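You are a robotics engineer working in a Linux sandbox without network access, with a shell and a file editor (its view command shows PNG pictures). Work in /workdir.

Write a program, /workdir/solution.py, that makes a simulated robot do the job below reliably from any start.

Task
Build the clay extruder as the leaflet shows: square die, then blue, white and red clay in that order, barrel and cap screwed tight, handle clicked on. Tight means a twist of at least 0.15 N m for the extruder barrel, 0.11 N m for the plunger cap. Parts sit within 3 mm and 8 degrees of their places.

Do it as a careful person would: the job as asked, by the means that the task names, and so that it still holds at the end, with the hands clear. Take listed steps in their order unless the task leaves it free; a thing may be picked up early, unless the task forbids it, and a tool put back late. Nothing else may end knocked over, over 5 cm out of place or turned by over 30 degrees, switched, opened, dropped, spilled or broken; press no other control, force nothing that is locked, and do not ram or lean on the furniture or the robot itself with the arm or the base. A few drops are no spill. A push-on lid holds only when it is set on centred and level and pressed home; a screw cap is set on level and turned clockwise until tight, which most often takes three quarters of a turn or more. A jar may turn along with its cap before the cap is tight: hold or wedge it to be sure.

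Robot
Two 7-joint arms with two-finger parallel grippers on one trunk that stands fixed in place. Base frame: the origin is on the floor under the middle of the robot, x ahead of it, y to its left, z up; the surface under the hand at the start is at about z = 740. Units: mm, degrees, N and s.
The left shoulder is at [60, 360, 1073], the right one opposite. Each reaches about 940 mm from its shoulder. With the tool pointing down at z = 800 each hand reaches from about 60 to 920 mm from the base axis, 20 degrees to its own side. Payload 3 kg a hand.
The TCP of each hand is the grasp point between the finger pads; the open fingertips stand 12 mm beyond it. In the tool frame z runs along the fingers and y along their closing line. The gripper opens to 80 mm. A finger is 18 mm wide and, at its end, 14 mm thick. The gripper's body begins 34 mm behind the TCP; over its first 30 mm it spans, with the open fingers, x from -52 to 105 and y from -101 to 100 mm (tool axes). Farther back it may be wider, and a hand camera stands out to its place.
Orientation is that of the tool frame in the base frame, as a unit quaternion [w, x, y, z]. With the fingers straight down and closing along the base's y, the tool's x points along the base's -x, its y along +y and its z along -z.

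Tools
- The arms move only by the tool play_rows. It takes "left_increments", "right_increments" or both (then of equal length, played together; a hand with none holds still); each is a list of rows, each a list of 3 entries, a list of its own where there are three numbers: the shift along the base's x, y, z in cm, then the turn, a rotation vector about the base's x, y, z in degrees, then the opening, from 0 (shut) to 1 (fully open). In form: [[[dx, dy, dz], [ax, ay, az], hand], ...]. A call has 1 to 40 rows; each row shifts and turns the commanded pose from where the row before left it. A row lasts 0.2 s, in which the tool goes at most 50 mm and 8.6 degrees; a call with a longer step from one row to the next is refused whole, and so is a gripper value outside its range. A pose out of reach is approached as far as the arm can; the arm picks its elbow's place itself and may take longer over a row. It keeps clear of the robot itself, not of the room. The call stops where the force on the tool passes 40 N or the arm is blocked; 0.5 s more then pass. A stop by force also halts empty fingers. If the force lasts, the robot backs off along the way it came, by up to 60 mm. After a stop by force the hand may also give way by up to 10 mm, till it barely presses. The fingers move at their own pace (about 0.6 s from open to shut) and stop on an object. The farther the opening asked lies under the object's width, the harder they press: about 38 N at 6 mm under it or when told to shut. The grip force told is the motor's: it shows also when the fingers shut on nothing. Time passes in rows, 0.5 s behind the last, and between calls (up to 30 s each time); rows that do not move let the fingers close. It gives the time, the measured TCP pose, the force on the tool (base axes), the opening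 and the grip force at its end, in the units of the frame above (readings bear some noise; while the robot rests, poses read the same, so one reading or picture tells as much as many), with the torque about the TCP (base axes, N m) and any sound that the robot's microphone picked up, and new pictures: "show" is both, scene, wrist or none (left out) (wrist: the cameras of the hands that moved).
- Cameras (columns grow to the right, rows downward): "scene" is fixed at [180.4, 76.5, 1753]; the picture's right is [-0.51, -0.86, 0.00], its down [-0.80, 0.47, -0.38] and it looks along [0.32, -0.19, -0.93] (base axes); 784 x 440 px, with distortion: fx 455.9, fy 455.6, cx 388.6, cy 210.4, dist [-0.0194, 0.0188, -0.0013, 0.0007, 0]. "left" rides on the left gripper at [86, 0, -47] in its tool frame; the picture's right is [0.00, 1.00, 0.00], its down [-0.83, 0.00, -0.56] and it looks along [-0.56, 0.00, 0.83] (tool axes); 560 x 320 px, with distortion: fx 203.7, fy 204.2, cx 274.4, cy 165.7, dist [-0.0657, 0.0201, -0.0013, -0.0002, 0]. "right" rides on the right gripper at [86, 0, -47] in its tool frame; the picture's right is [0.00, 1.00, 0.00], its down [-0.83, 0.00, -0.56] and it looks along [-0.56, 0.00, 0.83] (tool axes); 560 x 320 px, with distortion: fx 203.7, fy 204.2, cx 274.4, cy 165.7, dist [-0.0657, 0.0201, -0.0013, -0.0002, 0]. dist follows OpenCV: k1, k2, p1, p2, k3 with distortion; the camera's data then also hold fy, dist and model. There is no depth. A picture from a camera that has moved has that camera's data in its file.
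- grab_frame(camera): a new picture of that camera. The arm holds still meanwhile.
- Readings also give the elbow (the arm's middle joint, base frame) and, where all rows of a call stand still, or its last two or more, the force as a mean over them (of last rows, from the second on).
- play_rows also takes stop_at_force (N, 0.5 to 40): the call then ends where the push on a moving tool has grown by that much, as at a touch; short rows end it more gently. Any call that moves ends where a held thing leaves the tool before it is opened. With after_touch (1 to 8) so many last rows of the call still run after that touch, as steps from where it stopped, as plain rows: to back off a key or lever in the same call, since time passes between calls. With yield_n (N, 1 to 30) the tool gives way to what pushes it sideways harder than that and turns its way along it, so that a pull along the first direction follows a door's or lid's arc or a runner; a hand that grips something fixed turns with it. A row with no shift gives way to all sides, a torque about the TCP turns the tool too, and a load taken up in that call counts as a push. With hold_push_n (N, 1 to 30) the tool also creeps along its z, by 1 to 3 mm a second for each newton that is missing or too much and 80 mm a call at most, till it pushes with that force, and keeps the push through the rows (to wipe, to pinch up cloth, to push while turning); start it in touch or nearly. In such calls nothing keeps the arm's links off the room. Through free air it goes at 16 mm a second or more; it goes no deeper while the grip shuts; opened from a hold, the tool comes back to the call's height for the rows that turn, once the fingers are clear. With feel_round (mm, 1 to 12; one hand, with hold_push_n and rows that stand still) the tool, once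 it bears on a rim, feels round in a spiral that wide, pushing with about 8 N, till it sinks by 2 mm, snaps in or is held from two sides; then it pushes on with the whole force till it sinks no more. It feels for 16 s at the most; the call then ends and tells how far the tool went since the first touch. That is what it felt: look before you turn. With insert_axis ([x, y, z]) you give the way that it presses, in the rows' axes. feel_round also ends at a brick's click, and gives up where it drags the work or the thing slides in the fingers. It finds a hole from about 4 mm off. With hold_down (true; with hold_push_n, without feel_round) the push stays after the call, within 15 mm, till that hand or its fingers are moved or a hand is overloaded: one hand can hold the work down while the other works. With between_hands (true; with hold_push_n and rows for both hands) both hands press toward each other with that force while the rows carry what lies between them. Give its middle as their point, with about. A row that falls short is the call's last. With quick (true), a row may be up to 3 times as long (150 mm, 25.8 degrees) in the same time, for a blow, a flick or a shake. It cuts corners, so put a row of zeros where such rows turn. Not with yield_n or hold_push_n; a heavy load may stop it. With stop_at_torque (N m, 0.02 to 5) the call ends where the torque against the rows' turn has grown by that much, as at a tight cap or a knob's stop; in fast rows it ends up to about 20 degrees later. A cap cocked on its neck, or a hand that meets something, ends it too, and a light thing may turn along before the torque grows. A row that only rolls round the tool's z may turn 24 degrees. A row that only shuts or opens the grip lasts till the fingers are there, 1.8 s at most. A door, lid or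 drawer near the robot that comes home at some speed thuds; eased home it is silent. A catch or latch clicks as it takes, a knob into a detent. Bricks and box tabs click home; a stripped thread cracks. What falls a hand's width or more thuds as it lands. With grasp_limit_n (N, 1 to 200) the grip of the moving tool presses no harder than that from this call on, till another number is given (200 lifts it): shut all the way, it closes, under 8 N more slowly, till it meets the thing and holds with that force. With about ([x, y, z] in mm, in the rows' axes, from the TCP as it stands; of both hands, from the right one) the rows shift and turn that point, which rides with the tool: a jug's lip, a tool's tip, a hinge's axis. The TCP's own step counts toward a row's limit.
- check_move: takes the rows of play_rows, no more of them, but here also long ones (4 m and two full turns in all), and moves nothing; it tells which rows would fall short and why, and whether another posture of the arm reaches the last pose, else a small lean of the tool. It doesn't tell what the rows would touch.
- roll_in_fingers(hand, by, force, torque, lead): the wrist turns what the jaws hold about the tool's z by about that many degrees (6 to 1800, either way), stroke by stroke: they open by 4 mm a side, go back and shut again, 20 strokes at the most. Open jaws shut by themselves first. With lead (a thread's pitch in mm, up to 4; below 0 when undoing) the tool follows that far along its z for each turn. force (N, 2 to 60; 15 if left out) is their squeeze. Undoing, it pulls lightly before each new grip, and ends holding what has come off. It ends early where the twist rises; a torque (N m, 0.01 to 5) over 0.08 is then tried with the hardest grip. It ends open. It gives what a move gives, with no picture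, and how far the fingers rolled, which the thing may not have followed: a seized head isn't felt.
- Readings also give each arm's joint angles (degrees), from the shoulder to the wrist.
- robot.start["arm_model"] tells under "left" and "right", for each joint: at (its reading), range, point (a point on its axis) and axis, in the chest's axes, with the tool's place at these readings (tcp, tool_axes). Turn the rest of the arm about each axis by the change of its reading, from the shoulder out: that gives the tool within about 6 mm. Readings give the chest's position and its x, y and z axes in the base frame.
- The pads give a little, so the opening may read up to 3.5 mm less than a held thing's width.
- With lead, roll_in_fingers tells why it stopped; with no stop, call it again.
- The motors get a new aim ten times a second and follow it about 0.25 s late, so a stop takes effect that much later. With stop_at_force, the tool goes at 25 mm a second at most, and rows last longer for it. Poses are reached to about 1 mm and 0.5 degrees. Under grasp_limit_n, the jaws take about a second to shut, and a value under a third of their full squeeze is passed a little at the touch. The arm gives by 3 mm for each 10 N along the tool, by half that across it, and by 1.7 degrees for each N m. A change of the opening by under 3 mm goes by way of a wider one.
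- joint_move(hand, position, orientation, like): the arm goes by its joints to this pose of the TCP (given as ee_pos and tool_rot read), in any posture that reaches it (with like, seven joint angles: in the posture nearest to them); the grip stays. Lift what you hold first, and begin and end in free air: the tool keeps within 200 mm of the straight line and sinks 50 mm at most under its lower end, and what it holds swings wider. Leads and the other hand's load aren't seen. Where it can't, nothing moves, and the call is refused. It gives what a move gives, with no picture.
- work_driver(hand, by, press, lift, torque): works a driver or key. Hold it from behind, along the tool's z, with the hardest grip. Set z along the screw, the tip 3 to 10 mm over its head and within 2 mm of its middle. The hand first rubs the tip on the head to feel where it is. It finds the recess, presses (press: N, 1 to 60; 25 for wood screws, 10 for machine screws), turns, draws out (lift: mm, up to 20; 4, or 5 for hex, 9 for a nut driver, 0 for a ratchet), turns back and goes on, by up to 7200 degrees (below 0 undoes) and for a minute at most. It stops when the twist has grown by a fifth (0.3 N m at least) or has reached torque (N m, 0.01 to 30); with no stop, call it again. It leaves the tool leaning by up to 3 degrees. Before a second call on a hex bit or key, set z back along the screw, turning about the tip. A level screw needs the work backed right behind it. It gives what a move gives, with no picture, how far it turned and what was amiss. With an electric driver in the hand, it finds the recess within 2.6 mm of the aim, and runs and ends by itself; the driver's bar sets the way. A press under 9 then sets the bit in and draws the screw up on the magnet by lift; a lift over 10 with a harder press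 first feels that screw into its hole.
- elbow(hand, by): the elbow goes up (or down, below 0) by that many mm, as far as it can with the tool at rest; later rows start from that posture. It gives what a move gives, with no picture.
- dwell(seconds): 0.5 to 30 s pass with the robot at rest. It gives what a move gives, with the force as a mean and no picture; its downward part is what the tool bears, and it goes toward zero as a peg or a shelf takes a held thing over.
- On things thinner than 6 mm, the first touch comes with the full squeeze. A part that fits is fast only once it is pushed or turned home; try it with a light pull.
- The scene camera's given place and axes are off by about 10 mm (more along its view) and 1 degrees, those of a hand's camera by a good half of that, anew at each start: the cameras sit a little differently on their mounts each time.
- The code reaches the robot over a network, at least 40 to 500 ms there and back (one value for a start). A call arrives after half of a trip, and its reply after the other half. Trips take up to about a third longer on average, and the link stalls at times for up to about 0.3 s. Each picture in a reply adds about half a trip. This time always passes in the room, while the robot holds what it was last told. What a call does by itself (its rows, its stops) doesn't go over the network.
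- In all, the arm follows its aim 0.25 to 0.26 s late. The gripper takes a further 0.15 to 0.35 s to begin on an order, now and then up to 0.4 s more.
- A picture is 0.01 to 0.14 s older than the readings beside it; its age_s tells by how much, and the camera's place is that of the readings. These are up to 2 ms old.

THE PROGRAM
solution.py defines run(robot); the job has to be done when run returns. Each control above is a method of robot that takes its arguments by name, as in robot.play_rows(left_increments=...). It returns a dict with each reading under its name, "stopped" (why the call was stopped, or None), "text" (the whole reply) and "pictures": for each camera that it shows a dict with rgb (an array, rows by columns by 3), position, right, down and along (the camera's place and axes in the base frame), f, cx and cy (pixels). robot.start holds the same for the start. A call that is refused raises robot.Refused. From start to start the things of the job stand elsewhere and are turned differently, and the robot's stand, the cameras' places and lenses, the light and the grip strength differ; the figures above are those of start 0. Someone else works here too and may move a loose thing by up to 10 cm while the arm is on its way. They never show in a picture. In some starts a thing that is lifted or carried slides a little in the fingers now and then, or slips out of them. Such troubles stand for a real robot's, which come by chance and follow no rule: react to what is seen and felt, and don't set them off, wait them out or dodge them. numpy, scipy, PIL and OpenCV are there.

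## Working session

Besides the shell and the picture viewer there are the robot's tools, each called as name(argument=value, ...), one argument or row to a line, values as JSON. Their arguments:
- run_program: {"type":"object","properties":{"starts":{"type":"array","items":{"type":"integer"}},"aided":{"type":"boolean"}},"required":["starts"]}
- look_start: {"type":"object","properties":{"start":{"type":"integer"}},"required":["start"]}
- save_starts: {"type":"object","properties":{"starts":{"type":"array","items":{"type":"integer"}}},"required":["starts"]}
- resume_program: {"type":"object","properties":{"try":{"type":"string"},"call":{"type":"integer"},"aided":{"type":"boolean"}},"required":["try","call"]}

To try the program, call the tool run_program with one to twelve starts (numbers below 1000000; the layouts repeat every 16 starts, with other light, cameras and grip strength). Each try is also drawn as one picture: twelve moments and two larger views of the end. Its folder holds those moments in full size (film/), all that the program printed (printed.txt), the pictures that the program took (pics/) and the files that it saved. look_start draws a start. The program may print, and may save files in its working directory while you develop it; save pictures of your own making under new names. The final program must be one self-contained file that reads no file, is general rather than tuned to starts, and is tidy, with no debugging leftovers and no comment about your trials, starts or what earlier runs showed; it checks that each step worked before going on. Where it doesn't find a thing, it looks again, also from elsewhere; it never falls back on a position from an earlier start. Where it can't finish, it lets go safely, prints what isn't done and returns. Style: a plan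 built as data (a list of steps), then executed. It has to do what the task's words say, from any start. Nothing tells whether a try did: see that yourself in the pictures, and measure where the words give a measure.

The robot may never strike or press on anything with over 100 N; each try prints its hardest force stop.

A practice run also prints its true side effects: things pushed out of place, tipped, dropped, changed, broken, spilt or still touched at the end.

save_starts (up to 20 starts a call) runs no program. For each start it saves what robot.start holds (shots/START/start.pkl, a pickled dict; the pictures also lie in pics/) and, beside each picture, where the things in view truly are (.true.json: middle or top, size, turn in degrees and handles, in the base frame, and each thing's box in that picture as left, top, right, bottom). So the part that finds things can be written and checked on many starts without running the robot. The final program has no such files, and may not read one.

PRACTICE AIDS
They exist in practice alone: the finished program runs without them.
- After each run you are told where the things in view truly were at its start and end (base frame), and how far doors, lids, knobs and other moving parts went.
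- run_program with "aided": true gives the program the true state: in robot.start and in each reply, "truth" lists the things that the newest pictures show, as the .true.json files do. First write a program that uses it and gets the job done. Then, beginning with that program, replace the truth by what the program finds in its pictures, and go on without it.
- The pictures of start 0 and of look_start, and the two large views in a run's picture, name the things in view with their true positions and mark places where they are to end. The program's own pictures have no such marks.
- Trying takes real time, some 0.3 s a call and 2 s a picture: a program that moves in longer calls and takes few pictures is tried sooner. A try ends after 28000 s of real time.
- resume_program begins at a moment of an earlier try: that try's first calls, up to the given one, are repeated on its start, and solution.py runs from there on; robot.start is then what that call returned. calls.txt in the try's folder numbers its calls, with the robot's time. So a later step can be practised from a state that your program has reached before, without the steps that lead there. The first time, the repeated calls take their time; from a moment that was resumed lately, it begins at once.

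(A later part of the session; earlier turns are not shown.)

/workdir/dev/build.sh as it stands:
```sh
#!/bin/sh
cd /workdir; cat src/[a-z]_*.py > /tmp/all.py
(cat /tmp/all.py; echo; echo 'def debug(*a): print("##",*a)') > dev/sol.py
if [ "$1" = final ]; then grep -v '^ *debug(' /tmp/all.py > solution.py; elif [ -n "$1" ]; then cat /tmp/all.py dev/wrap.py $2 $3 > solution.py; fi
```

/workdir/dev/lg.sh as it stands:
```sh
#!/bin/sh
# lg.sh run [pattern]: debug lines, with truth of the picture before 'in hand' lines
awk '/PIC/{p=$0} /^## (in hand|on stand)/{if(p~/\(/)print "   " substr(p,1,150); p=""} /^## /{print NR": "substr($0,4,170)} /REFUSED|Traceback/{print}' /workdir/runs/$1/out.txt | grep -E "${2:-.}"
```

run_program(
  starts=[52,59],
  aided=true,
)

```text
start 52: the program ran to its end; ended at 1085 s after 477 calls; force stops 0; side effects: none; picture: runs/026_start52/film.png
truly, at the start (base frame, mm): square die middle [642.0, 211.0, 761.0], turned -91.0 degrees; clay slug middle [503.0, -187.0, 750.0], turned -69.0 degrees; clay slug middle [446.0, -328.0, 750.0], turned -7.0 degrees; clay slug middle [594.0, -9.0, 750.0], turned -10.0 degrees; extruder barrel middle [720.0, 123.0, 802.0], turned -91.0 degrees; plunger cap middle [562.0, -62.0, 781.0], turned 54.0 degrees; tee handle middle [708.0, -456.0, 750.0], turned 111.0 degrees; small tile middle [625.0, -300.0, 743.0], turned -90.0 degrees; round die middle [640.0, 97.0, 761.0], turned -91.0 degrees; triangle die middle [641.0, 154.0, 761.0], turned -91.0 degrees
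truly, at the end (base frame, mm): extruder barrel middle [660.0, -80.0, 840.0], turned -140.0 degrees; plunger cap middle [660.0, -80.0, 925.0], turned -89.0 degrees; tee handle middle [660.0, -80.0, 967.0], turned -90.0 degrees; filler rod middle [625.0, 406.0, 763.0], turned -97.0 degrees; leaf rod middle [625.0, 347.0, 763.0], turned -80.0 degrees; filler rod middle [625.0, 463.0, 763.0], turned -85.0 degrees; leaf rod middle [625.0, 288.0, 763.0], turned -103.0 degrees; filler rod middle [625.0, 520.0, 763.0], turned -102.0 degrees; small tile middle [625.0, -300.0, 743.0], turned -90.0 degrees; clay work tile middle [665.0, 405.0, 743.0], turned -90.0 degrees; leaf rod middle [700.0, 347.0, 763.0], turned -91.0 degrees; filler rod middle [705.0, 406.0, 763.0], turned -90.0 degrees; filler rod middle [705.0, 463.0, 763.0], turned -91.0 degrees
screw the barrel in: the barrel slipped out of the fingers
screw the barrel in: the barrel is upside down
screw the cap on: the cap slipped out of the fingers
calls 477 real 658 cpu 77

start 59: the program ran to its end; ended at 1145 s after 450 calls; force stops 0; side effects: none; picture: runs/026_start59/film.png
truly, at the start (base frame, mm): square die middle [675.0, 109.0, 761.0], turned -91.0 degrees; clay slug middle [767.0, -183.0, 750.0], turned 96.0 degrees; clay slug middle [502.0, -209.0, 756.0], turned 1.0 degrees; clay slug middle [551.0, -263.0, 756.0], turned -131.0 degrees; extruder barrel middle [753.0, 21.0, 802.0], turned -91.0 degrees; plunger cap middle [681.0, -363.0, 781.0], turned 17.0 degrees; tee handle middle [760.0, -324.0, 750.0], turned -104.0 degrees; leaf rod middle [625.0, 238.0, 763.0], turned -103.0 degrees; leaf rod middle [625.0, 297.0, 763.0], turned -80.0 degrees; triangle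 die middle [673.0, 52.0, 761.0], turned -91.0 degrees; leaf rod middle [700.0, 297.0, 763.0], turned -91.0 degrees; round die middle [672.0, -5.0, 761.0], turned -91.0 degrees; filler rod middle [625.0, 356.0, 763.0], turned -97.0 degrees; die board middle [713.0, 52.0, 755.0], turned -91.0 degrees; small tile middle [542.0, -292.0, 743.0], turned -58.0 degrees; filler rod middle [705.0, 356.0, 763.0], turned -90.0 degrees
truly, at the end (base frame, mm): extruder barrel middle [660.0, -130.0, 840.0], turned -173.0 degrees; plunger cap middle [660.0, -130.0, 925.0], turned -149.0 degrees; tee handle middle [660.0, -130.0, 967.0], turned -90.0 degrees; small tile middle [542.0, -292.0, 743.0], turned -58.0 degrees; filler rod middle [625.0, 413.0, 763.0], turned -85.0 degrees; filler rod middle [625.0, 356.0, 763.0], turned -97.0 degrees; filler rod middle [625.0, 470.0, 763.0], turned -102.0 degrees; leaf rod middle [625.0, 297.0, 763.0], turned -80.0 degrees; leaf rod middle [625.0, 238.0, 763.0], turned -103.0 degrees; clay work tile middle [665.0, 355.0, 743.0], turned -90.0 degrees; filler rod middle [705.0, 413.0, 763.0], turned -91.0 degrees; filler rod middle [705.0, 356.0, 763.0], turned -90.0 degrees; leaf rod middle [700.0, 297.0, 763.0], turned -91.0 degrees; filler rod middle [705.0, 470.0, 763.0], turned -93.0 degrees
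screw the barrel in: the barrel slipped out of the fingers
screw the barrel in: the barrel is upside down
screw the cap on: the cap slipped out of the fingers
calls 450 real 651 cpu 69
```

```bash
cd /workdir && python dev/res.py 026_start52 026_start59 | cut -c1-420; dev/build.sh dev
```

```text
026_start52 refused 1 
   square:L c0.0 p0 hole0.96 barrel:L c0.0 p0 
  !the barrel slipped out of the fingers
   z-0./0.0 barrel:R c0.0 p90 (slid 1.6 -4.6 0.76) barrel:R c9.4 p52 felt z-1./0.95 r950.0 r900.0 
  !the barrel is upside down
   barrel:R c7.0 p135 barrel:R c8.0 p45 z3.6/0.94 r950.0 r2.0 z-1./0.94 blue:R c0.0 p0 [-1.23 -0.36 0.72] white:R c0.9 p0 [-0.42 -0.15 0.28] red:R c3.9 p22 (slid 1.9 7.1 0.71) [-0.74 0.42 0.32] cap:L c0.5 p7 
  !the cap slipped out of the fingers
   z14.8/0.03 cap:L c10.5 p52 z3.4/0.89 r896.0 z-1.2/0.91 T12 handle:R c0.4 p0 pull0.0 z-1.5/0.98
026_start59 refused 1 
   square:L c0.0 p0 hole0.97 barrel:L c0.0 p0 
  !the barrel slipped out of the fingers
   z-4.4/0.0 barrel:L c10.5 p52 z-0.8/0.92 r950.0 r900.0 
  !the barrel is upside down
   barrel:R c12.9 p135 barrel:R c8.0 p52 z3.8/0.94 r950.0 r17.0 z-0.4/0.94 blue:R c1.5 p0 [-1.25 -0.34 0.74] white:R c0.0 p0 [-0.44 -0.16 0.29] red:R c0.0 p0 [-0.73 0.4  0.33] cap:R c0.0 p0 
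  !the cap slipped out of the fingers
   z4.4/0.08 cap:L c10.5 p52 z3.5/0.83 r913.0 z-0.5/0.88 T10 handle:R c0.0 p0 pull0.1 z-1.5/0.93
```

run_program(
  starts=[64,65,66,67,68,69,70,71],
  aided=true,
)

```text
start 64: the program ran to its end; ended at 714 s after 322 calls; force stops 0; side effects: none; picture: runs/027_start64/film.png
truly, at the start (base frame, mm): square die middle [506.0, 205.0, 761.0], turned -90.0 degrees; clay slug middle [552.0, 22.0, 750.0], turned -46.0 degrees; clay slug middle [671.0, -256.0, 750.0], turned -151.0 degrees; clay slug middle [395.0, -43.0, 750.0], turned -132.0 degrees; extruder barrel middle [586.0, 119.0, 802.0], turned -90.0 degrees; plunger cap middle [612.0, -238.0, 781.0], turned -78.0 degrees; tee handle middle [416.0, -228.0, 750.0], turned -84.0 degrees; leaf rod middle [600.0, 347.0, 763.0], turned -91.0 degrees; leaf rod middle [525.0, 288.0, 763.0], turned -103.0 degrees; leaf rod middle [525.0, 347.0, 763.0], turned -80.0 degrees; filler rod middle [605.0, 406.0, 763.0], turned -90.0 degrees; triangle die middle [506.0, 148.0, 761.0], turned -90.0 degrees; die board middle [546.0, 149.0, 755.0], turned -90.0 degrees; filler rod middle [525.0, 406.0, 763.0], turned -97.0 degrees; clay work tile middle [565.0, 405.0, 743.0], turned -90.0 degrees; round die middle [507.0, 91.0, 761.0], turned -90.0 degrees
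truly, at the end (base frame, mm): square die middle [560.0, -80.0, 785.0], turned -92.0 degrees; clay slug middle [560.0, -80.0, 798.0], turned -46.0 degrees; clay slug middle [560.0, -81.0, 818.0], turned -149.0 degrees; clay slug middle [561.0, -80.0, 838.0], turned -122.0 degrees; extruder barrel middle [560.0, -80.0, 840.0], turned -105.0 degrees; plunger cap middle [560.0, -80.0, 925.0], turned -74.0 degrees; tee handle middle [560.0, -80.0, 967.0], turned -90.0 degrees; filler rod middle [525.0, 406.0, 763.0], turned -97.0 degrees; leaf rod middle [525.0, 347.0, 763.0], turned -80.0 degrees; filler rod middle [525.0, 463.0, 763.0], turned -85.0 degrees; leaf rod middle [525.0, 288.0, 763.0], turned -103.0 degrees; filler rod middle [525.0, 520.0, 763.0], turned -102.0 degrees; small tile middle [525.0, -300.0, 743.0], turned -90.0 degrees; leaf rod middle [600.0, 347.0, 763.0], turned -91.0 degrees; filler rod middle [605.0, 406.0, 763.0], turned -90.0 degrees; clay work tile middle [565.0, 405.0, 743.0], turned -90.0 degrees
calls 322 real 536 cpu 54

start 65: the program ran to its end; ended at 895 s after 384 calls; force stops 0; side effects: none; picture: runs/027_start65/film.png
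truly, at the start (base frame, mm): square die middle [571.0, 251.0, 761.0], turned -89.0 degrees; clay slug middle [553.0, -64.0, 753.0], turned -156.0 degrees; clay slug middle [717.0, -77.0, 750.0], turned -53.0 degrees; clay slug middle [641.0, -130.0, 750.0], turned -26.0 degrees; extruder barrel middle [653.0, 166.0, 802.0], turned -89.0 degrees; plunger cap middle [569.0, 69.0, 781.0], turned -80.0 degrees; tee handle middle [677.0, -283.0, 750.0], turned 167.0 degrees; leaf rod middle [575.0, 338.0, 763.0], turned -103.0 degrees; leaf rod middle [575.0, 397.0, 763.0], turned -80.0 degrees; triangle die middle [573.0, 194.0, 761.0], turned -89.0 degrees; leaf rod middle [650.0, 397.0, 763.0], turned -91.0 degrees; filler rod middle [575.0, 456.0, 763.0], turned -97.0 degrees; die board middle [613.0, 195.0, 755.0], turned -89.0 degrees; round die middle [574.0, 137.0, 761.0], turned -89.0 degrees; filler rod middle [655.0, 456.0, 763.0], turned -90.0 degrees; clay work tile middle [615.0, 455.0, 743.0], turned -90.0 degrees
truly, at the end (base frame, mm): extruder barrel middle [610.0, -30.0, 840.0], turned -97.0 degrees; plunger cap middle [610.0, -30.0, 925.0], turned -158.0 degrees; tee handle middle [610.0, -30.0, 967.0], turned 90.0 degrees; leaf rod middle [575.0, 397.0, 763.0], turned -80.0 degrees; leaf rod middle [575.0, 338.0, 763.0], turned -103.0 degrees; filler rod middle [575.0, 456.0, 763.0], turned -97.0 degrees; filler rod middle [575.0, 513.0, 763.0], turned -85.0 degrees; leaf rod middle [650.0, 397.0, 763.0], turned -91.0 degrees; small tile middle [575.0, -250.0, 743.0], turned -90.0 degrees; clay work tile middle [615.0, 455.0, 743.0], turned -90.0 degrees; filler rod middle [575.0, 570.0, 763.0], turned -102.0 degrees; filler rod middle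 [655.0, 456.0, 763.0], turned -90.0 degrees; triangle die middle [573.0, 194.0, 761.0], turned -89.0 degrees; filler rod middle [655.0, 513.0, 763.0], turned -91.0 degrees; die board middle [613.0, 195.0, 755.0], turned -89.0 degrees; round die middle [574.0, 137.0, 761.0], turned -89.0 degrees
calls 384 real 602 cpu 60

start 66: the program ran to its end; ended at 891 s after 412 calls; force stops 0; side effects: none; picture: runs/027_start66/film.png
truly, at the start (base frame, mm): square die middle [574.0, 191.0, 761.0], turned -77.0 degrees; clay slug middle [825.0, 7.0, 750.0], turned 45.0 degrees; clay slug middle [896.0, -370.0, 750.0], turned -145.0 degrees; clay slug middle [765.0, -186.0, 750.0], turned 93.0 degrees; extruder barrel middle [672.0, 125.0, 802.0], turned -77.0 degrees; plunger cap middle [825.0, -123.0, 781.0], turned 5.0 degrees; tee handle middle [702.0, -99.0, 750.0], turned -17.0 degrees; small tile middle [675.0, -250.0, 743.0], turned -90.0 degrees; triangle die middle [587.0, 136.0, 761.0], turned -77.0 degrees; die board middle [626.0, 145.0, 755.0], turned -77.0 degrees; round die middle [600.0, 80.0, 761.0], turned -77.0 degrees; leaf rod middle [675.0, 338.0, 763.0], turned -103.0 degrees; leaf rod middle [675.0, 397.0, 763.0], turned -80.0 degrees; leaf rod middle [750.0, 397.0, 763.0], turned -91.0 degrees; filler rod middle [675.0, 456.0, 763.0], turned -97.0 degrees; filler rod middle [755.0, 456.0, 763.0], turned -90.0 degrees
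truly, at the end (base frame, mm): square die middle [710.0, -30.0, 785.0], turned -88.0 degrees; clay slug middle [710.0, -30.0, 798.0], turned -84.0 degrees; clay slug middle [710.0, -30.0, 818.0], turned -162.0 degrees; clay slug middle [709.0, -30.0, 838.0], turned 92.0 degrees; extruder barrel middle [710.0, -30.0, 840.0], turned -85.0 degrees; plunger cap middle [710.0, -30.0, 925.0], turned 10.0 degrees; tee handle middle [710.0, -30.0, 967.0], turned -90.0 degrees; leaf rod middle [675.0, 397.0, 763.0], turned -80.0 degrees; leaf rod middle [675.0, 338.0, 763.0], turned -103.0 degrees; filler rod middle [675.0, 456.0, 763.0], turned -97.0 degrees; filler rod middle [675.0, 513.0, 763.0], turned -85.0 degrees; triangle die middle [587.0, 136.0, 761.0], turned -77.0 degrees
calls 412 real 634 cpu 61

start 67: the program ran to its end; ended at 998 s after 503 calls; force stops 0; side effects: none; picture: runs/027_start67/film.png
truly, at the start (base frame, mm): square die middle [521.0, 237.0, 761.0], turned -91.0 degrees; clay slug middle [691.0, -20.0, 750.0], turned 89.0 degrees; clay slug middle [628.0, -121.0, 750.0], turned 104.0 degrees; clay slug middle [674.0, -108.0, 750.0], turned 56.0 degrees; extruder barrel middle [600.0, 149.0, 802.0], turned -91.0 degrees; plunger cap middle [502.0, -98.0, 781.0], turned -97.0 degrees; tee handle middle [664.0, -188.0, 750.0], turned 54.0 degrees; triangle die middle [520.0, 180.0, 761.0], turned -91.0 degrees; die board middle [560.0, 179.0, 755.0], turned -91.0 degrees; round die middle [520.0, 123.0, 761.0], turned -91.0 degrees; leaf rod middle [575.0, 338.0, 763.0], turned -103.0 degrees; leaf rod middle [575.0, 397.0, 763.0], turned -80.0 degrees; leaf rod middle [650.0, 397.0, 763.0], turned -91.0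 degrees; small tile middle [575.0, -250.0, 743.0], turned -90.0 degrees; filler rod middle [575.0, 456.0, 763.0], turned -97.0 degrees; leaflet middle [856.0, 37.0, 873.0], turned -96.0 degrees
truly, at the end (base frame, mm): clay slug middle [610.0, -29.0, 818.0], turned 117.0 degrees; clay slug middle [610.0, -30.0, 838.0], turned 64.0 degrees; extruder barrel middle [610.0, -30.0, 840.0], turned -103.0 degrees; plunger cap middle [610.0, -30.0, 925.0], turned -99.0 degrees; tee handle middle [610.0, -30.0, 967.0], turned 90.0 degrees; leaf rod middle [575.0, 397.0, 763.0], turned -80.0 degrees; leaf rod middle [575.0, 338.0, 763.0], turned -103.0 degrees; filler rod middle [575.0, 456.0, 763.0], turned -97.0 degrees; filler rod middle [575.0, 513.0, 763.0], turned -85.0 degrees; leaf rod middle [650.0, 397.0, 763.0], turned -91.0 degrees; triangle die middle [520.0, 180.0, 761.0], turned -91.0 degrees; small tile middle [575.0, -250.0, 743.0], turned -90.0 degrees; clay work tile middle [615.0, 455.0, 743.0], turned -90.0 degrees; filler rod middle [575.0, 570.0, 763.0], turned -102.0 degrees; filler rod middle [655.0, 456.0, 763.0], turned -90.0 degrees; filler rod middle [655.0, 513.0, 763.0], turned -91.0 degrees
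clear the way: the blue clay cannot be brought to its place
drop in the white clay: the white clay slipped out of the fingers
calls 503 real 728 cpu 116

start 68: the program ran to its end; ended at 895 s after 371 calls; force stops 0; side effects: none; picture: runs/027_start68/film.png
truly, at the start (base frame, mm): square die middle [642.0, 211.0, 761.0], turned -91.0 degrees; clay slug middle [503.0, -187.0, 750.0], turned -69.0 degrees; clay slug middle [446.0, -328.0, 750.0], turned -7.0 degrees; clay slug middle [594.0, -9.0, 750.0], turned -10.0 degrees; extruder barrel middle [720.0, 123.0, 802.0], turned -91.0 degrees; plunger cap middle [562.0, -62.0, 781.0], turned 54.0 degrees; tee handle middle [708.0, -456.0, 750.0], turned 111.0 degrees; triangle die middle [641.0, 154.0, 761.0], turned -91.0 degrees; round die middle [640.0, 97.0, 761.0], turned -91.0 degrees; leaf rod middle [625.0, 288.0, 763.0], turned -103.0 degrees; die board middle [681.0, 153.0, 755.0], turned -91.0 degrees; leaf rod middle [625.0, 347.0, 763.0], turned -80.0 degrees; filler rod middle [625.0, 406.0, 763.0], turned -97.0 degrees; leaf rod middle [700.0, 347.0, 763.0], turned -91.0 degrees; small tile middle [625.0, -300.0, 743.0], turned -90.0 degrees; clay work tile middle [665.0, 405.0, 743.0], turned -90.0 degrees
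truly, at the end (base frame, mm): extruder barrel middle [660.0, -80.0, 840.0], turned -109.0 degrees; plunger cap middle [660.0, -80.0, 925.0], turned 53.0 degrees; tee handle middle [660.0, -80.0, 967.0], turned -91.0 degrees; filler rod middle [625.0, 406.0, 763.0], turned -97.0 degrees; leaf rod middle [625.0, 347.0, 763.0], turned -80.0 degrees; filler rod middle [625.0, 463.0, 763.0], turned -85.0 degrees; leaf rod middle [625.0, 288.0, 763.0], turned -103.0 degrees; filler rod middle [625.0, 520.0, 763.0], turned -102.0 degrees; small tile middle [625.0, -300.0, 743.0], turned -90.0 degrees; clay work tile middle [665.0, 405.0, 743.0], turned -90.0 degrees; leaf rod middle [700.0, 347.0, 763.0], turned -91.0 degrees; filler rod middle [705.0, 406.0, 763.0], turned -90.0 degrees; filler rod middle [705.0, 463.0, 763.0], turned -91.0 degrees
drop in the blue clay: the blue clay is no longer where it was
calls 371 real 599 cpu 55

start 69: the program ran to its end; ended at 717 s after 323 calls; force stops 0; side effects: none; picture: runs/027_start69/film.png
truly, at the start (base frame, mm): square die middle [574.0, 220.0, 761.0], turned -96.0 degrees; clay slug middle [754.0, -46.0, 750.0], turned -73.0 degrees; clay slug middle [728.0, -156.0, 750.0], turned -28.0 degrees; clay slug middle [488.0, -331.0, 750.0], turned -32.0 degrees; extruder barrel middle [644.0, 124.0, 802.0], turned -96.0 degrees; plunger cap middle [481.0, -55.0, 781.0], turned 35.0 degrees; tee handle middle [457.0, -263.0, 750.0], turned 137.0 degrees; triangle die middle [568.0, 163.0, 761.0], turned -96.0 degrees; round die middle [562.0, 106.0, 761.0], turned -96.0 degrees; die board middle [608.0, 159.0, 755.0], turned -96.0 degrees; small tile middle [575.0, -250.0, 743.0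], turned -90.0 degrees; leaf rod middle [575.0, 338.0, 763.0], turned -103.0 degrees; leaf rod middle [575.0, 397.0, 763.0], turned -80.0 degrees; leaf rod middle [650.0, 397.0, 763.0], turned -91.0 degrees; filler rod middle [575.0, 456.0, 763.0], turned -97.0 degrees; filler rod middle [655.0, 456.0, 763.0], turned -90.0 degrees
truly, at the end (base frame, mm): square die middle [610.0, -30.0, 785.0], turned -88.0 degrees; clay slug middle [611.0, -30.0, 798.0], turned -84.0 degrees; clay slug middle [610.0, -30.0, 818.0], turned -31.0 degrees; extruder barrel middle [610.0, -30.0, 840.0], turned -111.0 degrees; plunger cap middle [610.0, -30.0, 925.0], turned 25.0 degrees; tee handle middle [610.0, -30.0, 967.0], turned 90.0 degrees; leaf rod middle [575.0, 397.0, 763.0], turned -80.0 degrees; leaf rod middle [575.0, 338.0, 763.0], turned -103.0 degrees; filler rod middle [575.0, 456.0, 763.0], turned -97.0 degrees; filler rod middle [575.0, 513.0, 763.0], turned -85.0 degrees; leaf rod middle [650.0, 397.0, 763.0], turned -91.0 degrees; small tile middle [575.0, -250.0, 743.0], turned -90.0 degrees; clay work tile middle [615.0, 455.0, 743.0], turned -90.0 degrees; filler rod middle [575.0, 570.0, 763.0], turned -102.0 degrees; filler rod middle [655.0, 456.0, 763.0], turned -90.0 degrees; filler rod middle [655.0, 513.0, 763.0], turned -91.0 degrees
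calls 323 real 527 cpu 53

start 70: the program ran to its end; ended at 785 s after 330 calls; force stops 0; side effects: none; picture: runs/027_start70/film.png
truly, at the start (base frame, mm): square die middle [643.0, 189.0, 761.0], turned -79.0 degrees; clay slug middle [479.0, -43.0, 750.0], turned 1.0 degrees; clay slug middle [614.0, -120.0, 756.0], turned 98.0 degrees; clay slug middle [486.0, -376.0, 750.0], turned 150.0 degrees; extruder barrel middle [738.0, 119.0, 802.0], turned -79.0 degrees; plunger cap middle [581.0, -15.0, 781.0], turned -91.0 degrees; tee handle middle [767.0, -171.0, 750.0], turned 103.0 degrees; leaf rod middle [625.0, 338.0, 763.0], turned -103.0 degrees; triangle die middle [654.0, 133.0, 761.0], turned -79.0 degrees; leaf rod middle [625.0, 397.0, 763.0], turned -80.0 degrees; small tile middle [622.0, -211.0, 743.0], turned -96.0 degrees; round die middle [665.0, 77.0, 761.0], turned -79.0 degrees; die board middle [693.0, 141.0, 755.0], turned -79.0 degrees; leaf rod middle [700.0, 397.0, 763.0], turned -91.0 degrees; filler rod middle [625.0, 456.0, 763.0], turned -97.0 degrees; clay work tile middle [665.0, 455.0, 743.0], turned -90.0 degrees
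truly, at the end (base frame, mm): extruder barrel middle [660.0, -30.0, 840.0], turned -89.0 degrees; plunger cap middle [660.0, -30.0, 925.0], turned -91.0 degrees; tee handle middle [660.0, -30.0, 967.0], turned 91.0 degrees; leaf rod middle [625.0, 397.0, 763.0], turned -80.0 degrees; leaf rod middle [625.0, 338.0, 763.0], turned -103.0 degrees; filler rod middle [625.0, 456.0, 763.0], turned -97.0 degrees; filler rod middle [625.0, 513.0, 763.0], turned -85.0 degrees; filler rod middle [625.0, 570.0, 763.0], turned -102.0 degrees; clay work tile middle [665.0, 455.0, 743.0], turned -90.0 degrees; leaf rod middle [700.0, 397.0, 763.0], turned -91.0 degrees; small tile middle [622.0, -211.0, 743.0], turned -96.0 degrees; filler rod middle [705.0, 456.0, 763.0], turned -90.0 degrees
calls 330 real 543 cpu 53

start 71: the program ran to its end; ended at 802 s after 360 calls; force stops 0; side effects: none; picture: runs/027_start71/film.png
truly, at the start (base frame, mm): square die middle [763.0, 162.0, 761.0], turned -102.0 degrees; clay slug middle [844.0, -220.0, 750.0], turned 9.0 degrees; clay slug middle [840.0, -290.0, 750.0], turned -153.0 degrees; clay slug middle [811.0, -387.0, 750.0], turned 142.0 degrees; extruder barrel middle [824.0, 61.0, 802.0], turned -102.0 degrees; plunger cap middle [862.0, -70.0, 781.0], turned 33.0 degrees; tee handle middle [668.0, -70.0, 750.0], turned 136.0 degrees; small tile middle [725.0, -350.0, 743.0], turned -90.0 degrees; leaf rod middle [725.0, 238.0, 763.0], turned -103.0 degrees; leaf rod middle [725.0, 297.0, 763.0], turned -80.0 degrees; triangle die middle [752.0, 106.0, 761.0], turned -102.0 degrees; filler rod middle [725.0, 356.0, 763.0], turned -97.0 degrees; round die middle [740.0, 51.0, 761.0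], turned -102.0 degrees; filler rod middle [725.0, 413.0, 763.0], turned -85.0 degrees; leaf rod middle [800.0, 297.0, 763.0], turned -91.0 degrees; die board middle [791.0, 98.0, 755.0], turned -102.0 degrees
truly, at the end (base frame, mm): square die middle [760.0, -130.0, 785.0], turned 174.0 degrees; clay slug middle [761.0, -130.0, 798.0], turned 13.0 degrees; clay slug middle [761.0, -129.0, 818.0], turned -151.0 degrees; clay slug middle [760.0, -130.0, 838.0], turned 155.0 degrees; extruder barrel middle [760.0, -130.0, 840.0], turned -105.0 degrees; plunger cap middle [760.0, -130.0, 925.0], turned 6.0 degrees; tee handle middle [760.0, -130.0, 967.0], turned 90.0 degrees; filler rod middle [725.0, 413.0, 763.0], turned -85.0 degrees; filler rod middle [725.0, 356.0, 763.0], turned -97.0 degrees
lay the square die in the cup: the square die slipped out of the fingers
calls 360 real 543 cpu 56
```

```bash
cd /workdir; python dev/res.py 027_start6{4,5,6,7,8,9} 027_start7{0,1} | sed 's/\[[^]]*\]//g' | cut -c1-330; dev/lg.sh 027_start67 'examine|way|TROUBLE|held' | cut -c1-110 | head -32; dev/lg.sh 027_start71 'die|hole' | cut -c1-150
```

```text
027_start64 refused 0 
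   square:L c0.1 p0 hole0.97 barrel:L c0.1 p0 z2.5/0.93 r950.0 r183.0 z-1.8/0.91 blue:R c1.5 p0 (slid 0.2 -3.3 0.81) felt  white:R c2.0 p8 (slid -0.0 6.8 0.63)  red:R c0.5 p0  cap:R c0.0 p0 z3.3/0.85 r920.0 r198.0 z-1./0.81 T20 handle:R c1.0 p0 pull3.2 pull-0.3 z-2.2/0.94
027_start65 refused 0 
   square:L c0.0 p0 hole0.97 blue:R c2.9 p22 (slid 0.3 4.0 0.77) barrel:L c0.0 p0 z2.2/0.88 r940.0 r191.0 z-2.2/0.87 blue:R c0.0 p0  white:R c1.5 p0  red:L c0.6 p8  cap:R c0.0 p0 z4.2/0.86 r940.0 r116.0 z-0.8/0.91 T15 handle:R c0.2 p0 felt pull3.4 pull0.0 z-1.5/0.87
027_start66 refused 0 
   square:L c0.0 p0 hole0.97 blue:L c8.7 p22 (slid 1.4 0.9 0.51) handle:R c9.4 p8 barrel:L c0.0 p0 felt z2.7/0.83 r990.0 r184.0 z-1.7/0.81 blue:R c0.0 p0  white:R c2.4 p22 (slid 1.6 7.4 0.72)  red:R c0.5 p8  cap:R c0.5 p7 z3.6/0.87 r930.0 r600.0 z-1./0.88 T12 handle:R c0.2 p0 pull5.9 pull0.0 z-1.4/0.89
027_start67 refused 0 
   square:L c0.0 p0 hole0.97 blue:R c5.2 p90 blue:R c0.5 p90 blue:R c0.5 p90 (slid 0.4 7.5 0.78) blue:R c3.5 p90 (slid 1.3 13.4 0.83) 
  !the blue clay cannot be brought to its place
   barrel:L c0.0 p0 z3./0.91 r940.0 r2.0 z-1.6/0.91 blue:R c8.6 p45  white:L c2.3 p8 
  !the white clay slipped out of the fingers
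    white:R c8.7 p90 (slid 1.7 8.5 0.77) white:L c10.6 p45  red:R c4.5 p0 (slid 0.7 6.8 0.83)  cap:R c0.0 p0 z3.1/0.89 r940.0 r2.0 z-1.2/0.86 T13 handle:R c1.5 p7 (slid 3.4 -0.1 0.76) pull0.0 z-2.2/0.98
027_start68 refused 0 
   square:L c0.0 p0 hole0.97 barrel:L c0.0 p0 z3.6/0.91 r950.0 r185.0 z-0.9/0.93 blue:R c0.0 p0 
  !the blue clay is no longer where it was
   blue:R c1.5 p0 (slid 4.9 -18.4 0.57) felt STUCK felt STUCK (slid 4.0 -1.6 0.67) felt  white:R c0.9 p0  red:R c3.7 p30  cap:L c0.5 p7 z3.6/0.86 r883.0 z-0.9/0.89 T15 handle:R c0.4 p0 pull4.0 pull0.0 z-1.5/0.98
027_start69 refused 0 
   square:L c0.0 p0 hole0.97 barrel:L c0.0 p0 z2.2/0.92 r940.0 r48.0 z-0.3/0.93 blue:R c0.0 p0  white:R c0.0 p0 felt  red:R c0.1 p0  cap:R c0.0 p0 (slid 8.5 -0.6 0.89) z3.6/0.87 r940.0 r338.0 z-0.8/0.89 T13 handle:R c0.6 p0 pull0.0 z-1.6/0.97
027_start70 refused 0 
   square:L c0.0 p0 hole0.96 barrel:L c0.0 p0 z2.7/0.92 r940.0 r136.0 z-1.5/0.93 blue:R c0.0 p0  white:R c1.3 p15 (slid 0.5 7.7 0.75)  red:R c0.2 p0  cap:L c2.8 p15 z3.1/0.84 r940.0 r59.0 z-1.2/0.85 T13 handle:R c3.0 p8 pull5.0 pull-0.1 z-2./0.98
027_start71 refused 0 
   square:L c5.5 p23 
  !the square die slipped out of the fingers
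   hole0.03 square:L c6.3 p22 (slid 0.8 -5.9 0.7) hole0.97 barrel:L c2.4 p22 z3.7/0.9 r940.0 r39.0 z-0.9/0.91 blue:R c2.1 p8  white:R c0.5 p7  red:R c0.0 p0  cap:R c5.0 p22 z3.7/0.87 r892.0 z-0.8/0.87 T13 handle:R c0.1 p0 pull0.0 z-2.1/0.97
49: examine square die [520.5 237.7 760.9] 0 88 0.89
55: way square die left 0.0 pitch 0 open 49.0 to [610. -29. 796.]
68: held square die [609.1 -28.7 824.4] 89
85: STEP clear the way
90: examine blue clay [690.8 -19.4 749.2] 90 -92 0.78
97: examine cap [501.6 -97.5 781.3] 0 -18 0.78
101: way blue clay right 5.2 pitch 90 open 43.5 to [ 470. -219.  750.]
115: held blue clay [ 468.6 -208.4  775.9] -180
127: examine blue clay [ 468.8 -209.1  749.2] 90 -180 0.73
133: way blue clay right 0.5 pitch 90 open 43.5 to [ 470. -299.  750.]
146: held blue clay [ 470.8 -290.2  774. ] -178
160: examine blue clay [ 468.7 -287.2  749.2] 90 180 0.79
167: examine cap [501.7 -97.6 781.4] 0 -21 0.82
171: way blue clay right 0.5 pitch 90 open 43.5 to [ 460. -209.  750.]
184: held blue clay [ 470.2 -208.8  774.2] 87
196: examine blue clay [ 469.4 -209.6  749.3] 90 -90 0.79
202: way blue clay right 3.5 pitch 90 open 43.5 to [ 470. -279.  750.]
216: held blue clay [ 470.  -289.   774.7] 3
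222: TROUBLE the blue clay cannot be brought to its place
224: STEP clear the way
233: examine blue clay [ 468.2 -288.4  749.2] 90 0 0.8
240: examine cap [501.6 -97.7 781.3] 0 -17 0.77
248: examine barrel [599.6 149.2 802.3] 0 2 0.92
251: way barrel left 0.0 pitch 0 open 50.0 to [610. -29. 796.]
264: held barrel [609.6 -29.2 874.8] 89
305: examine blue clay [ 468.2 -288.3  749.2] 90 0 0.8
312: examine cap [501.6 -97.7 781.3] 0 -22 0.8
316: way blue clay right 8.6 pitch 45 open 43.0 to [610. -29. 893.]
328: held blue clay [610.  -28.9 927.9] 167
355: examine white clay [ 628.5 -119.4  751.4] 13 21 0.69
361: way white clay left 2.3 pitch 8 open 43.0 to [610. -29. 893.]
368: TROUBLE the white clay slipped out of the fingers
43: STEP lay the square die in the cup
49: examine square die [763.5 163.1 761. ] 0 -10 0.84
55: way square die left 5.5 pitch 23 open 49.0 to [ 760. -129.  796.]
57: hover square die [-1.  -0.6 -0. ] 0.93
65: TROUBLE the square die slipped out of the fingers
67: STEP lay the square die in the cup
71: hole 0.03 [array([-0.8,  0. , -2.1]), array([-0., -0., 30.]), array([-0.1,  0. , 59.9])]
84: examine square die [759.9 161.3 761. ] 0 -16 0.86
90: way square die left 6.3 pitch 22 open 49.0 to [ 760. -129.  796.]
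92: hover square die [-1.4  0.  -0. ] 0.9
102: in hand square die [ 0.8 -5.9  6.8] 0.7 16
103: held square die [ 760.7 -128.9  825.4] -83
106: feed square die False -4.1 of -4.3 [ 0.3 -0.2]
114: hole 0.97 [array([-0.2, -0.3, -5.6]), array([-0.2, -0.3, -2.4]), array([-0.2, -0.3, 84.3])]
```

```bash
cd /workdir && sed -n '/STEP drop in the white/,/examine white.* 90 /p' runs/027_start67/out.txt | cut -c1-200 | head -44; echo; sed -n '/no longer where/,/STEP drop in the white/p' runs/027_start68/out.txt | sed -n '/## way/,$p' | grep -v "play r 1 {" | cut -c1-190; sed -n '/feed handle/,/## on stand/p' runs/027_start66/out.txt | cut -c1-230 | head -24
```

```text
## STEP drop in the white clay
[284] 580s join r 0  [627.3, -122.9, 892.1] F [0.3, -0.3, -0.1] Tz 0.02 w 80.0 E -260 
[285] PIC right []
[286] 581s play r 1  [627.6, -122.9, 907.0] F [0.6, 1.2, -0.4] Tz -0.02 w 80.0 E -262 
[287] 585s join r 0  [627.3, -117.4, 907.4] F [-0.6, 0.1, 0.8] Tz -0.02 w 80.0 E -287 
[288] 586s play r 1  [627.7, -117.6, 892.2] F [0.7, -0.6, 0.8] Tz 0.0 w 80.0 E -283 
[289] PIC right []
## examine white clay [ 628.5 -119.4  751.4] 13 21 0.69
## neighbour cap 2 0.88
[290] 593s join r 0  [420.0, -385.2, 1089.4] F [0.2, -0.7, 0.5] Tz 0.0 w 80.0 E -353 
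[291] 594s play l 3 {'grasp_limit_n': 200} [420.0, 385.4, 1090.6] F [-0.3, 0.8, 0.0] Tz -0.03 w 42.2 E 351 
[292] 598s join l 0  [627.9, -121.5, 880.4] F [0.0, 0.3, 0.3] Tz -0.03 w 42.2 E 168 
[293] 599s play l 5  [626.8, -122.0, 793.4] F [-0.7, 0.8, 0.4] Tz 0.04 w 42.2 E 156 
## way white clay left 2.3 pitch 8 open 43.0 to [610. -29. 893.]
[294] PIC left []
## hover white clay [ 1.3  0.  -0. ] 0.68
[295] 601s play l 6 {'stop_at_force': 6} [629.5, -121.0, 765.0] F [-0.3, 1.0, -0.1] Tz 0.02 w 42.2 E 155 
[296] 602s play l 1 {'stop_at_force': 4} [628.0, -121.8, 762.5] F [0.2, 0.0, 0.4] Tz 0.03 w 42.2 E 156 
[297] 604s play l 3 {'grasp_limit_n': 25} [627.9, -121.1, 762.5] F [-1.1, -0.2, 0.2] Tz -0.02 w 18.4 E 152 
[298] 606s play l 6 {'stop_at_force': 15} [626.7, -120.2, 791.3] F [0.0, 0.8, -0.4] Tz 0.03 w 0.0 E 157 
## TROUBLE the white clay slipped out of the fingers
[299] 607s play l 3 {'grasp_limit_n': 200} [626.8, -120.3, 791.4] F [-0.3, -0.6, 0.6] Tz 0.0 w 16.9 E 157 
## STEP drop in the white clay
[300] 609s play l 3  [627.1, -121.1, 849.5] F [0.8, -1.0, 0.0] Tz -0.04 w 16.9 E 162 
[301] 612s join l 0  [419.2, 385.6, 1090.2] F [-0.4, 0.0, 0.3] Tz -0.01 w 16.9 E 351 
[302] 614s join r 0  [572.7, -14.9, 927.0] F [0.1, -0.3, 0.0] Tz -0.02 w 80.0 E -255 
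[303] PIC right [('clay slu', [645.0, -132.0, 750.0], 57.0, 90)]
## bore [-1.29 -0.36  0.76]
[304] 617s join r 0  [626.0, -141.3, 950.9] F [-0.5, 0.1, -0.9] Tz -0.03 w 80.0 E -277 
[305] PIC right []
[306] 620s join r 0  [604.7, -118.0, 951.1] F [0.1, -0.5, 0.7] Tz -0.03 w 80.0 E -279 
[307] PIC right []
[308] 623s join r 0  [624.8, -93.6, 951.6] F [0.1, -0.6, -0.7] Tz 0.02 w 80.0 E -291 
[309] PIC right []
[310] 627s join r 0  [664.0, -135.4, 824.9] F [0.1, 0.2, -1.1] Tz 0.0 w 80.0 E -275 
[311] PIC right []
[312] 629s play r 2  [664.6, -134.9, 868.7] F [-0.7, 0.5, 0.4] Tz 0.03 w 80.0 E -281 
[313] 633s join r 0  [648.6, -132.0, 870.0] F [-0.1, 0.9, 0.4] Tz 0.01 w 80.0 E -281 
[314] 635s play r 3  [650.0, -132.9, 826.2] F [-0.7, 0.3, 0.3] Tz 0.02 w 80.0 E -269 
[315] PIC right []
## examine white clay [ 644.6 -131.5  749.2] 90 57 0.65

## way blue clay right 1.5 pitch 0 open 43.0 to [660. -80. 894.]
[142] PIC right []
## hover blue clay [ 0.  -0.1 -0. ] 0.4
[143] 410s play r 5 {'stop_at_force': 6} [544.5, -141.0, 772.9] F [0.4, 1.3, 0.4] Tz 0.01 w 43.0 E -269 
[147] 416s play r 3 {'grasp_limit_n': 25} [545.2, -140.7, 766.5] F [0.7, -0.1, 1.0] Tz -0.05 w 18.3 E -267 
[148] 418s play r 6 {'stop_at_force': 15} [545.2, -140.6, 796.5] F [0.6, -0.4, -0.4] Tz 0.03 w 18.3 E -270 
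[149] 420s play r 5  [545.8, -140.5, 902.1] F [0.2, -0.5, 0.4] Tz 0.02 w 18.3 E -300 
[150] 422s join r 0  [660.2, -79.4, 938.9] F [0.4, 0.7, -0.4] Tz 0.02 w 18.3 E -269 
[151] PIC right [('clay slu', [664.0, -76.0, 923.0], -68.0, 1)]
## in hand blue clay [  4.9 -18.4 -16.3] 0.57 16
## held blue clay [661.8 -77.8 923.9] -136
[152] 425s play r 5 {'stop_at_force': 6} [661.6, -78.1, 923.6] F [0.2, 0.4, 0.4] Tz 0.04 w 18.3 E -243 
[153] 426s play r 1  [661.3, -77.0, 923.1] F [0.2, -0.4, -0.9] Tz 0.01 w 18.3 E -243 
[154] 427s play r 1  [661.6, -78.0, 922.0] F [-0.8, 0.1, 0.3] Tz -0.03 w 18.3 E -239 
## feed blue clay True 3.0 of 9.5 [-0.4 -0.5]
[159] 437s play r 3 {'hold_push_n': 6, 'feel_round': 4, 'insert_axis': [0, 0, -1]} [659.6, -79.2, 912.0] F [0.0, 0.2, -1.1] Tz 0.01 w 18.3 E -245 {'stopped': 'stopped in row 3 (right hand): 
## felt 6.5 [-1.4 -1.6]
[160] 439s play r 3 {'grasp_limit_n': 200} [659.6, -79.2, 912.1] F [0.2, 0.1, -0.1] Tz 0.02 w 35.1 E -245 
[161] 440s play r 1  [659.4, -79.3, 914.8] F [0.3, 0.4, -0.8] Tz 0.01 w 35.1 E -239 
[162] 442s play r 3 {'grasp_limit_n': 25} [659.4, -79.3, 914.7] F [-0.4, 0.7, -0.1] Tz 0.02 w 17.7 E -239 
## STUCK blue clay
[163] 443s play r 2  [659.4, -79.3, 944.3] F [0.0, 0.0, 0.2] Tz -0.01 w 17.7 E -243 
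[164] 444s join r 0  [661.2, -77.5, 944.9] F [-0.6, -0.2, -0.3] Tz 0.01 w 17.7 E -243 
[165] PIC right [('clay slu', [662.0, -77.0, 925.0], -51.0, 14)]
## in hand blue clay [ 2.1 -1.5 -7.1] 0.75 1
## held blue clay [660.  -79.7 929.9] -127
[166] 447s play r 6 {'stop_at_force': 6} [661.5, -77.4, 923.1] F [0.5, -1.0, 1.7] Tz -0.01 w 17.7 E -240 
## feed blue clay True -4.6 of 9.5 [ 0.1 -0.3]
[168] 452s play r 3 {'hold_push_n': 6, 'feel_round': 4, 'insert_axis': [0, 0, -1]} [659.9, -79.3, 913.7] F [-0.2, -1.4, 0.6] Tz 0.0 w 17.7 E -244 {'stopped': 'stopped in row 3 (right hand): 
## felt 4.8 [-1.4 -2. ]
[169] 454s play r 3 {'grasp_limit_n': 200} [659.9, -79.4, 913.7] F [-0.3, 0.0, 0.2] Tz 0.02 w 35.0 E -244 
[170] 455s play r 1  [659.9, -79.7, 916.2] F [0.5, 0.2, 0.3] Tz -0.01 w 35.0 E -243 
[171] 457s play r 3 {'grasp_limit_n': 25} [659.8, -79.7, 915.9] F [-1.6, -0.3, -0.3] Tz 0.01 w 18.2 E -243 
## STUCK blue clay
[172] 458s play r 2  [659.5, -78.9, 945.5] F [-0.3, 0.2, -0.9] Tz -0.03 w 18.2 E -245 
[173] 460s join r 0  [661.2, -77.4, 945.5] F [-0.4, 0.3, -1.3] Tz -0.04 w 18.2 E -240 
[174] 461s play r 1  [661.6, -77.5, 944.5] F [-0.1, 0.6, 0.3] Tz 0.01 w 18.2 E -238 
[175] PIC right [('clay slu', [662.0, -76.0, 922.0], -44.0, 12)]
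## in hand blue clay [ 4.  -1.6 13.8] 0.67 16
## held blue clay [660.8 -79.6 925.5] -106
[176] 464s play r 5 {'stop_at_force': 6} [661.2, -76.9, 926.5] F [-0.7, 0.0, -0.4] Tz 0.0 w 18.2 E -232 
[177] 465s play r 1  [661.5, -78.4, 927.5] F [0.4, -0.5, 0.5] Tz -0.01 w 18.2 E -234 
[178] 466s play r 1  [662.1, -77.1, 925.4] F [0.7, 0.3, 0.8] Tz 0.0 w 18.2 E -233 
## feed blue clay True 5.0 of 9.5 [-0.1  0.1]
[183] 482s play r 3 {'hold_push_n': 6, 'feel_round': 4, 'insert_axis': [0, 0, -1]} [659.3, -80.5, 907.4] F [0.2, -0.8, 1.2] Tz 0.0 w 17.9 E -234 {'stopped': 'stopped in row 3 (right hand): i
## felt 15.0 [-2.4 -2.9]
[184] 484s play r 3 {'grasp_limit_n': 200} [659.3, -80.6, 907.4] F [-0.3, 0.2, 0.2] Tz 0.02 w 35.3 E -234 
[185] 485s play r 1  [659.3, -80.4, 909.7] F [-0.1, -0.8, -0.3] Tz 0.01 w 35.3 E -233 
[186] 487s play r 3 {'grasp_limit_n': 25} [659.2, -80.5, 909.5] F [-0.3, -0.9, -0.8] Tz 0.0 w 0.1 E -233 
[187] 489s play r 3 {'grasp_limit_n': 200} [659.2, -80.5, 909.6] F [0.4, -0.2, 0.0] Tz 0.0 w 80.2 E -233 
[188] 492s join r 0  [611.4, -59.4, 920.8] F [-0.8, 0.0, -0.1] Tz 0.0 w 80.2 E -267 
[189] PIC right [('clay slu', [660.0, -80.0, 798.0], -72.0, 0)]
## bore [-1.22 -0.38  0.73]
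## STEP drop in the white clay
## feed handle False 10.4 of 10.5 [-0.1  0.8]
[375] 844s play r 4 {'hold_push_n': 12, 'insert_axis': [0, 0, -1]} [710.1, -29.6, 974.8] F [-3.4, 1.3, 10.5] Tz -0.01 w 19.2 E -236 
[376] 845s play r 3  [710.1, -29.6, 974.8] F [-3.7, 0.9, 11.4] Tz 0.01 w 19.2 E -236 
[377] 847s play r 3  [709.9, -29.6, 974.8] F [1.2, 1.6, 8.7] Tz 0.02 w 19.2 E -236 
[378] 848s play r 3  [710.1, -29.6, 974.8] F [-1.6, 1.7, 5.6] Tz 0.06 w 19.2 E -236 
[379] 849s play r 3  [710.1, -29.6, 974.8] F [-1.8, 1.6, 4.2] Tz -0.01 w 19.2 E -236 
[380] 850s play r 3  [710.0, -29.7, 974.8] F [-0.8, 2.4, 0.8] Tz 0.02 w 19.2 E -236 
[381] 851s play r 3  [710.0, -29.8, 974.8] F [0.7, 2.5, -2.0] Tz 0.02 w 19.2 E -236 
[382] 852s play r 3  [710.0, -29.8, 974.8] F [1.5, 3.6, -3.8] Tz 0.0 w 19.2 E -236 
[383] 854s play r 3  [709.9, -29.9, 974.8] F [1.7, 3.7, -4.0] Tz 0.06 w 19.2 E -236 
[384] 855s play r 3  [709.9, -30.7, 980.7] F [0.2, 1.7, -0.8] Tz -0.03 w 19.2 E -240 {'heard': 'pop'}
## pull 5.9 [ 0.2  1.7 -0.8]
[385] 856s play r 3 {'stop_at_force': 6} [710.2, -30.9, 991.2] F [1.2, 1.2, -1.3] Tz 0.03 w 19.2 E -238 
[386] 857s play r 1  [710.5, -30.4, 989.1] F [0.1, -0.3, 0.9] Tz 0.01 w 19.2 E -237 
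[387] 858s play r 1 {'stop_at_force': 4} [710.4, -30.8, 986.7] F [-0.5, 0.0, 0.3] Tz 0.0 w 19.2 E -240 
[388] 858s play r 1 {'stop_at_force': 4} [710.2, -29.9, 983.4] F [0.4, 0.2, -0.6] Tz -0.01 w 19.2 E -236 
[389] 859s play r 1 {'stop_at_force': 4} [710.1, -29.9, 981.7] F [-0.5, 0.0, 0.1] Tz -0.01 w 19.2 E -237 
[390] 860s play r 1 {'stop_at_force': 4} [710.3, -30.4, 979.3] F [0.3, -0.2, -0.2] Tz -0.01 w 19.2 E -238 
[391] 861s play r 1 {'stop_at_force': 4} [710.2, -30.4, 976.6] F [0.3, 0.0, -1.2] Tz -0.03 w 19.2 E -237 
[392] 861s play r 1 {'stop_at_force': 4} [710.3, -30.3, 975.8] F [0.3, 1.7, 3.2] Tz -0.03 w 19.2 E -237 
[393] 862s play r 1 {'stop_at_force': 4} [710.0, -30.1, 974.7] F [-0.8, 3.2, 2.4] Tz 0.0 w 19.2 E -237 {'heard': 'snap'}
## feed handle False 10.5 of 10.5 [-0.3  0.4]
[394] 864s play r 4 {'hold_push_n': 20, 'insert_axis': [0, 0, -1]} [710.2, -29.9, 974.6] F [-5.5, 0.3, 18.5] Tz -0.01 w 19.2 E -237 
[395] 865s play r 3  [710.1, -30.0, 974.6] F [-4.8, 0.2, 17.2] Tz -0.03 w 19.2 E -240 
```

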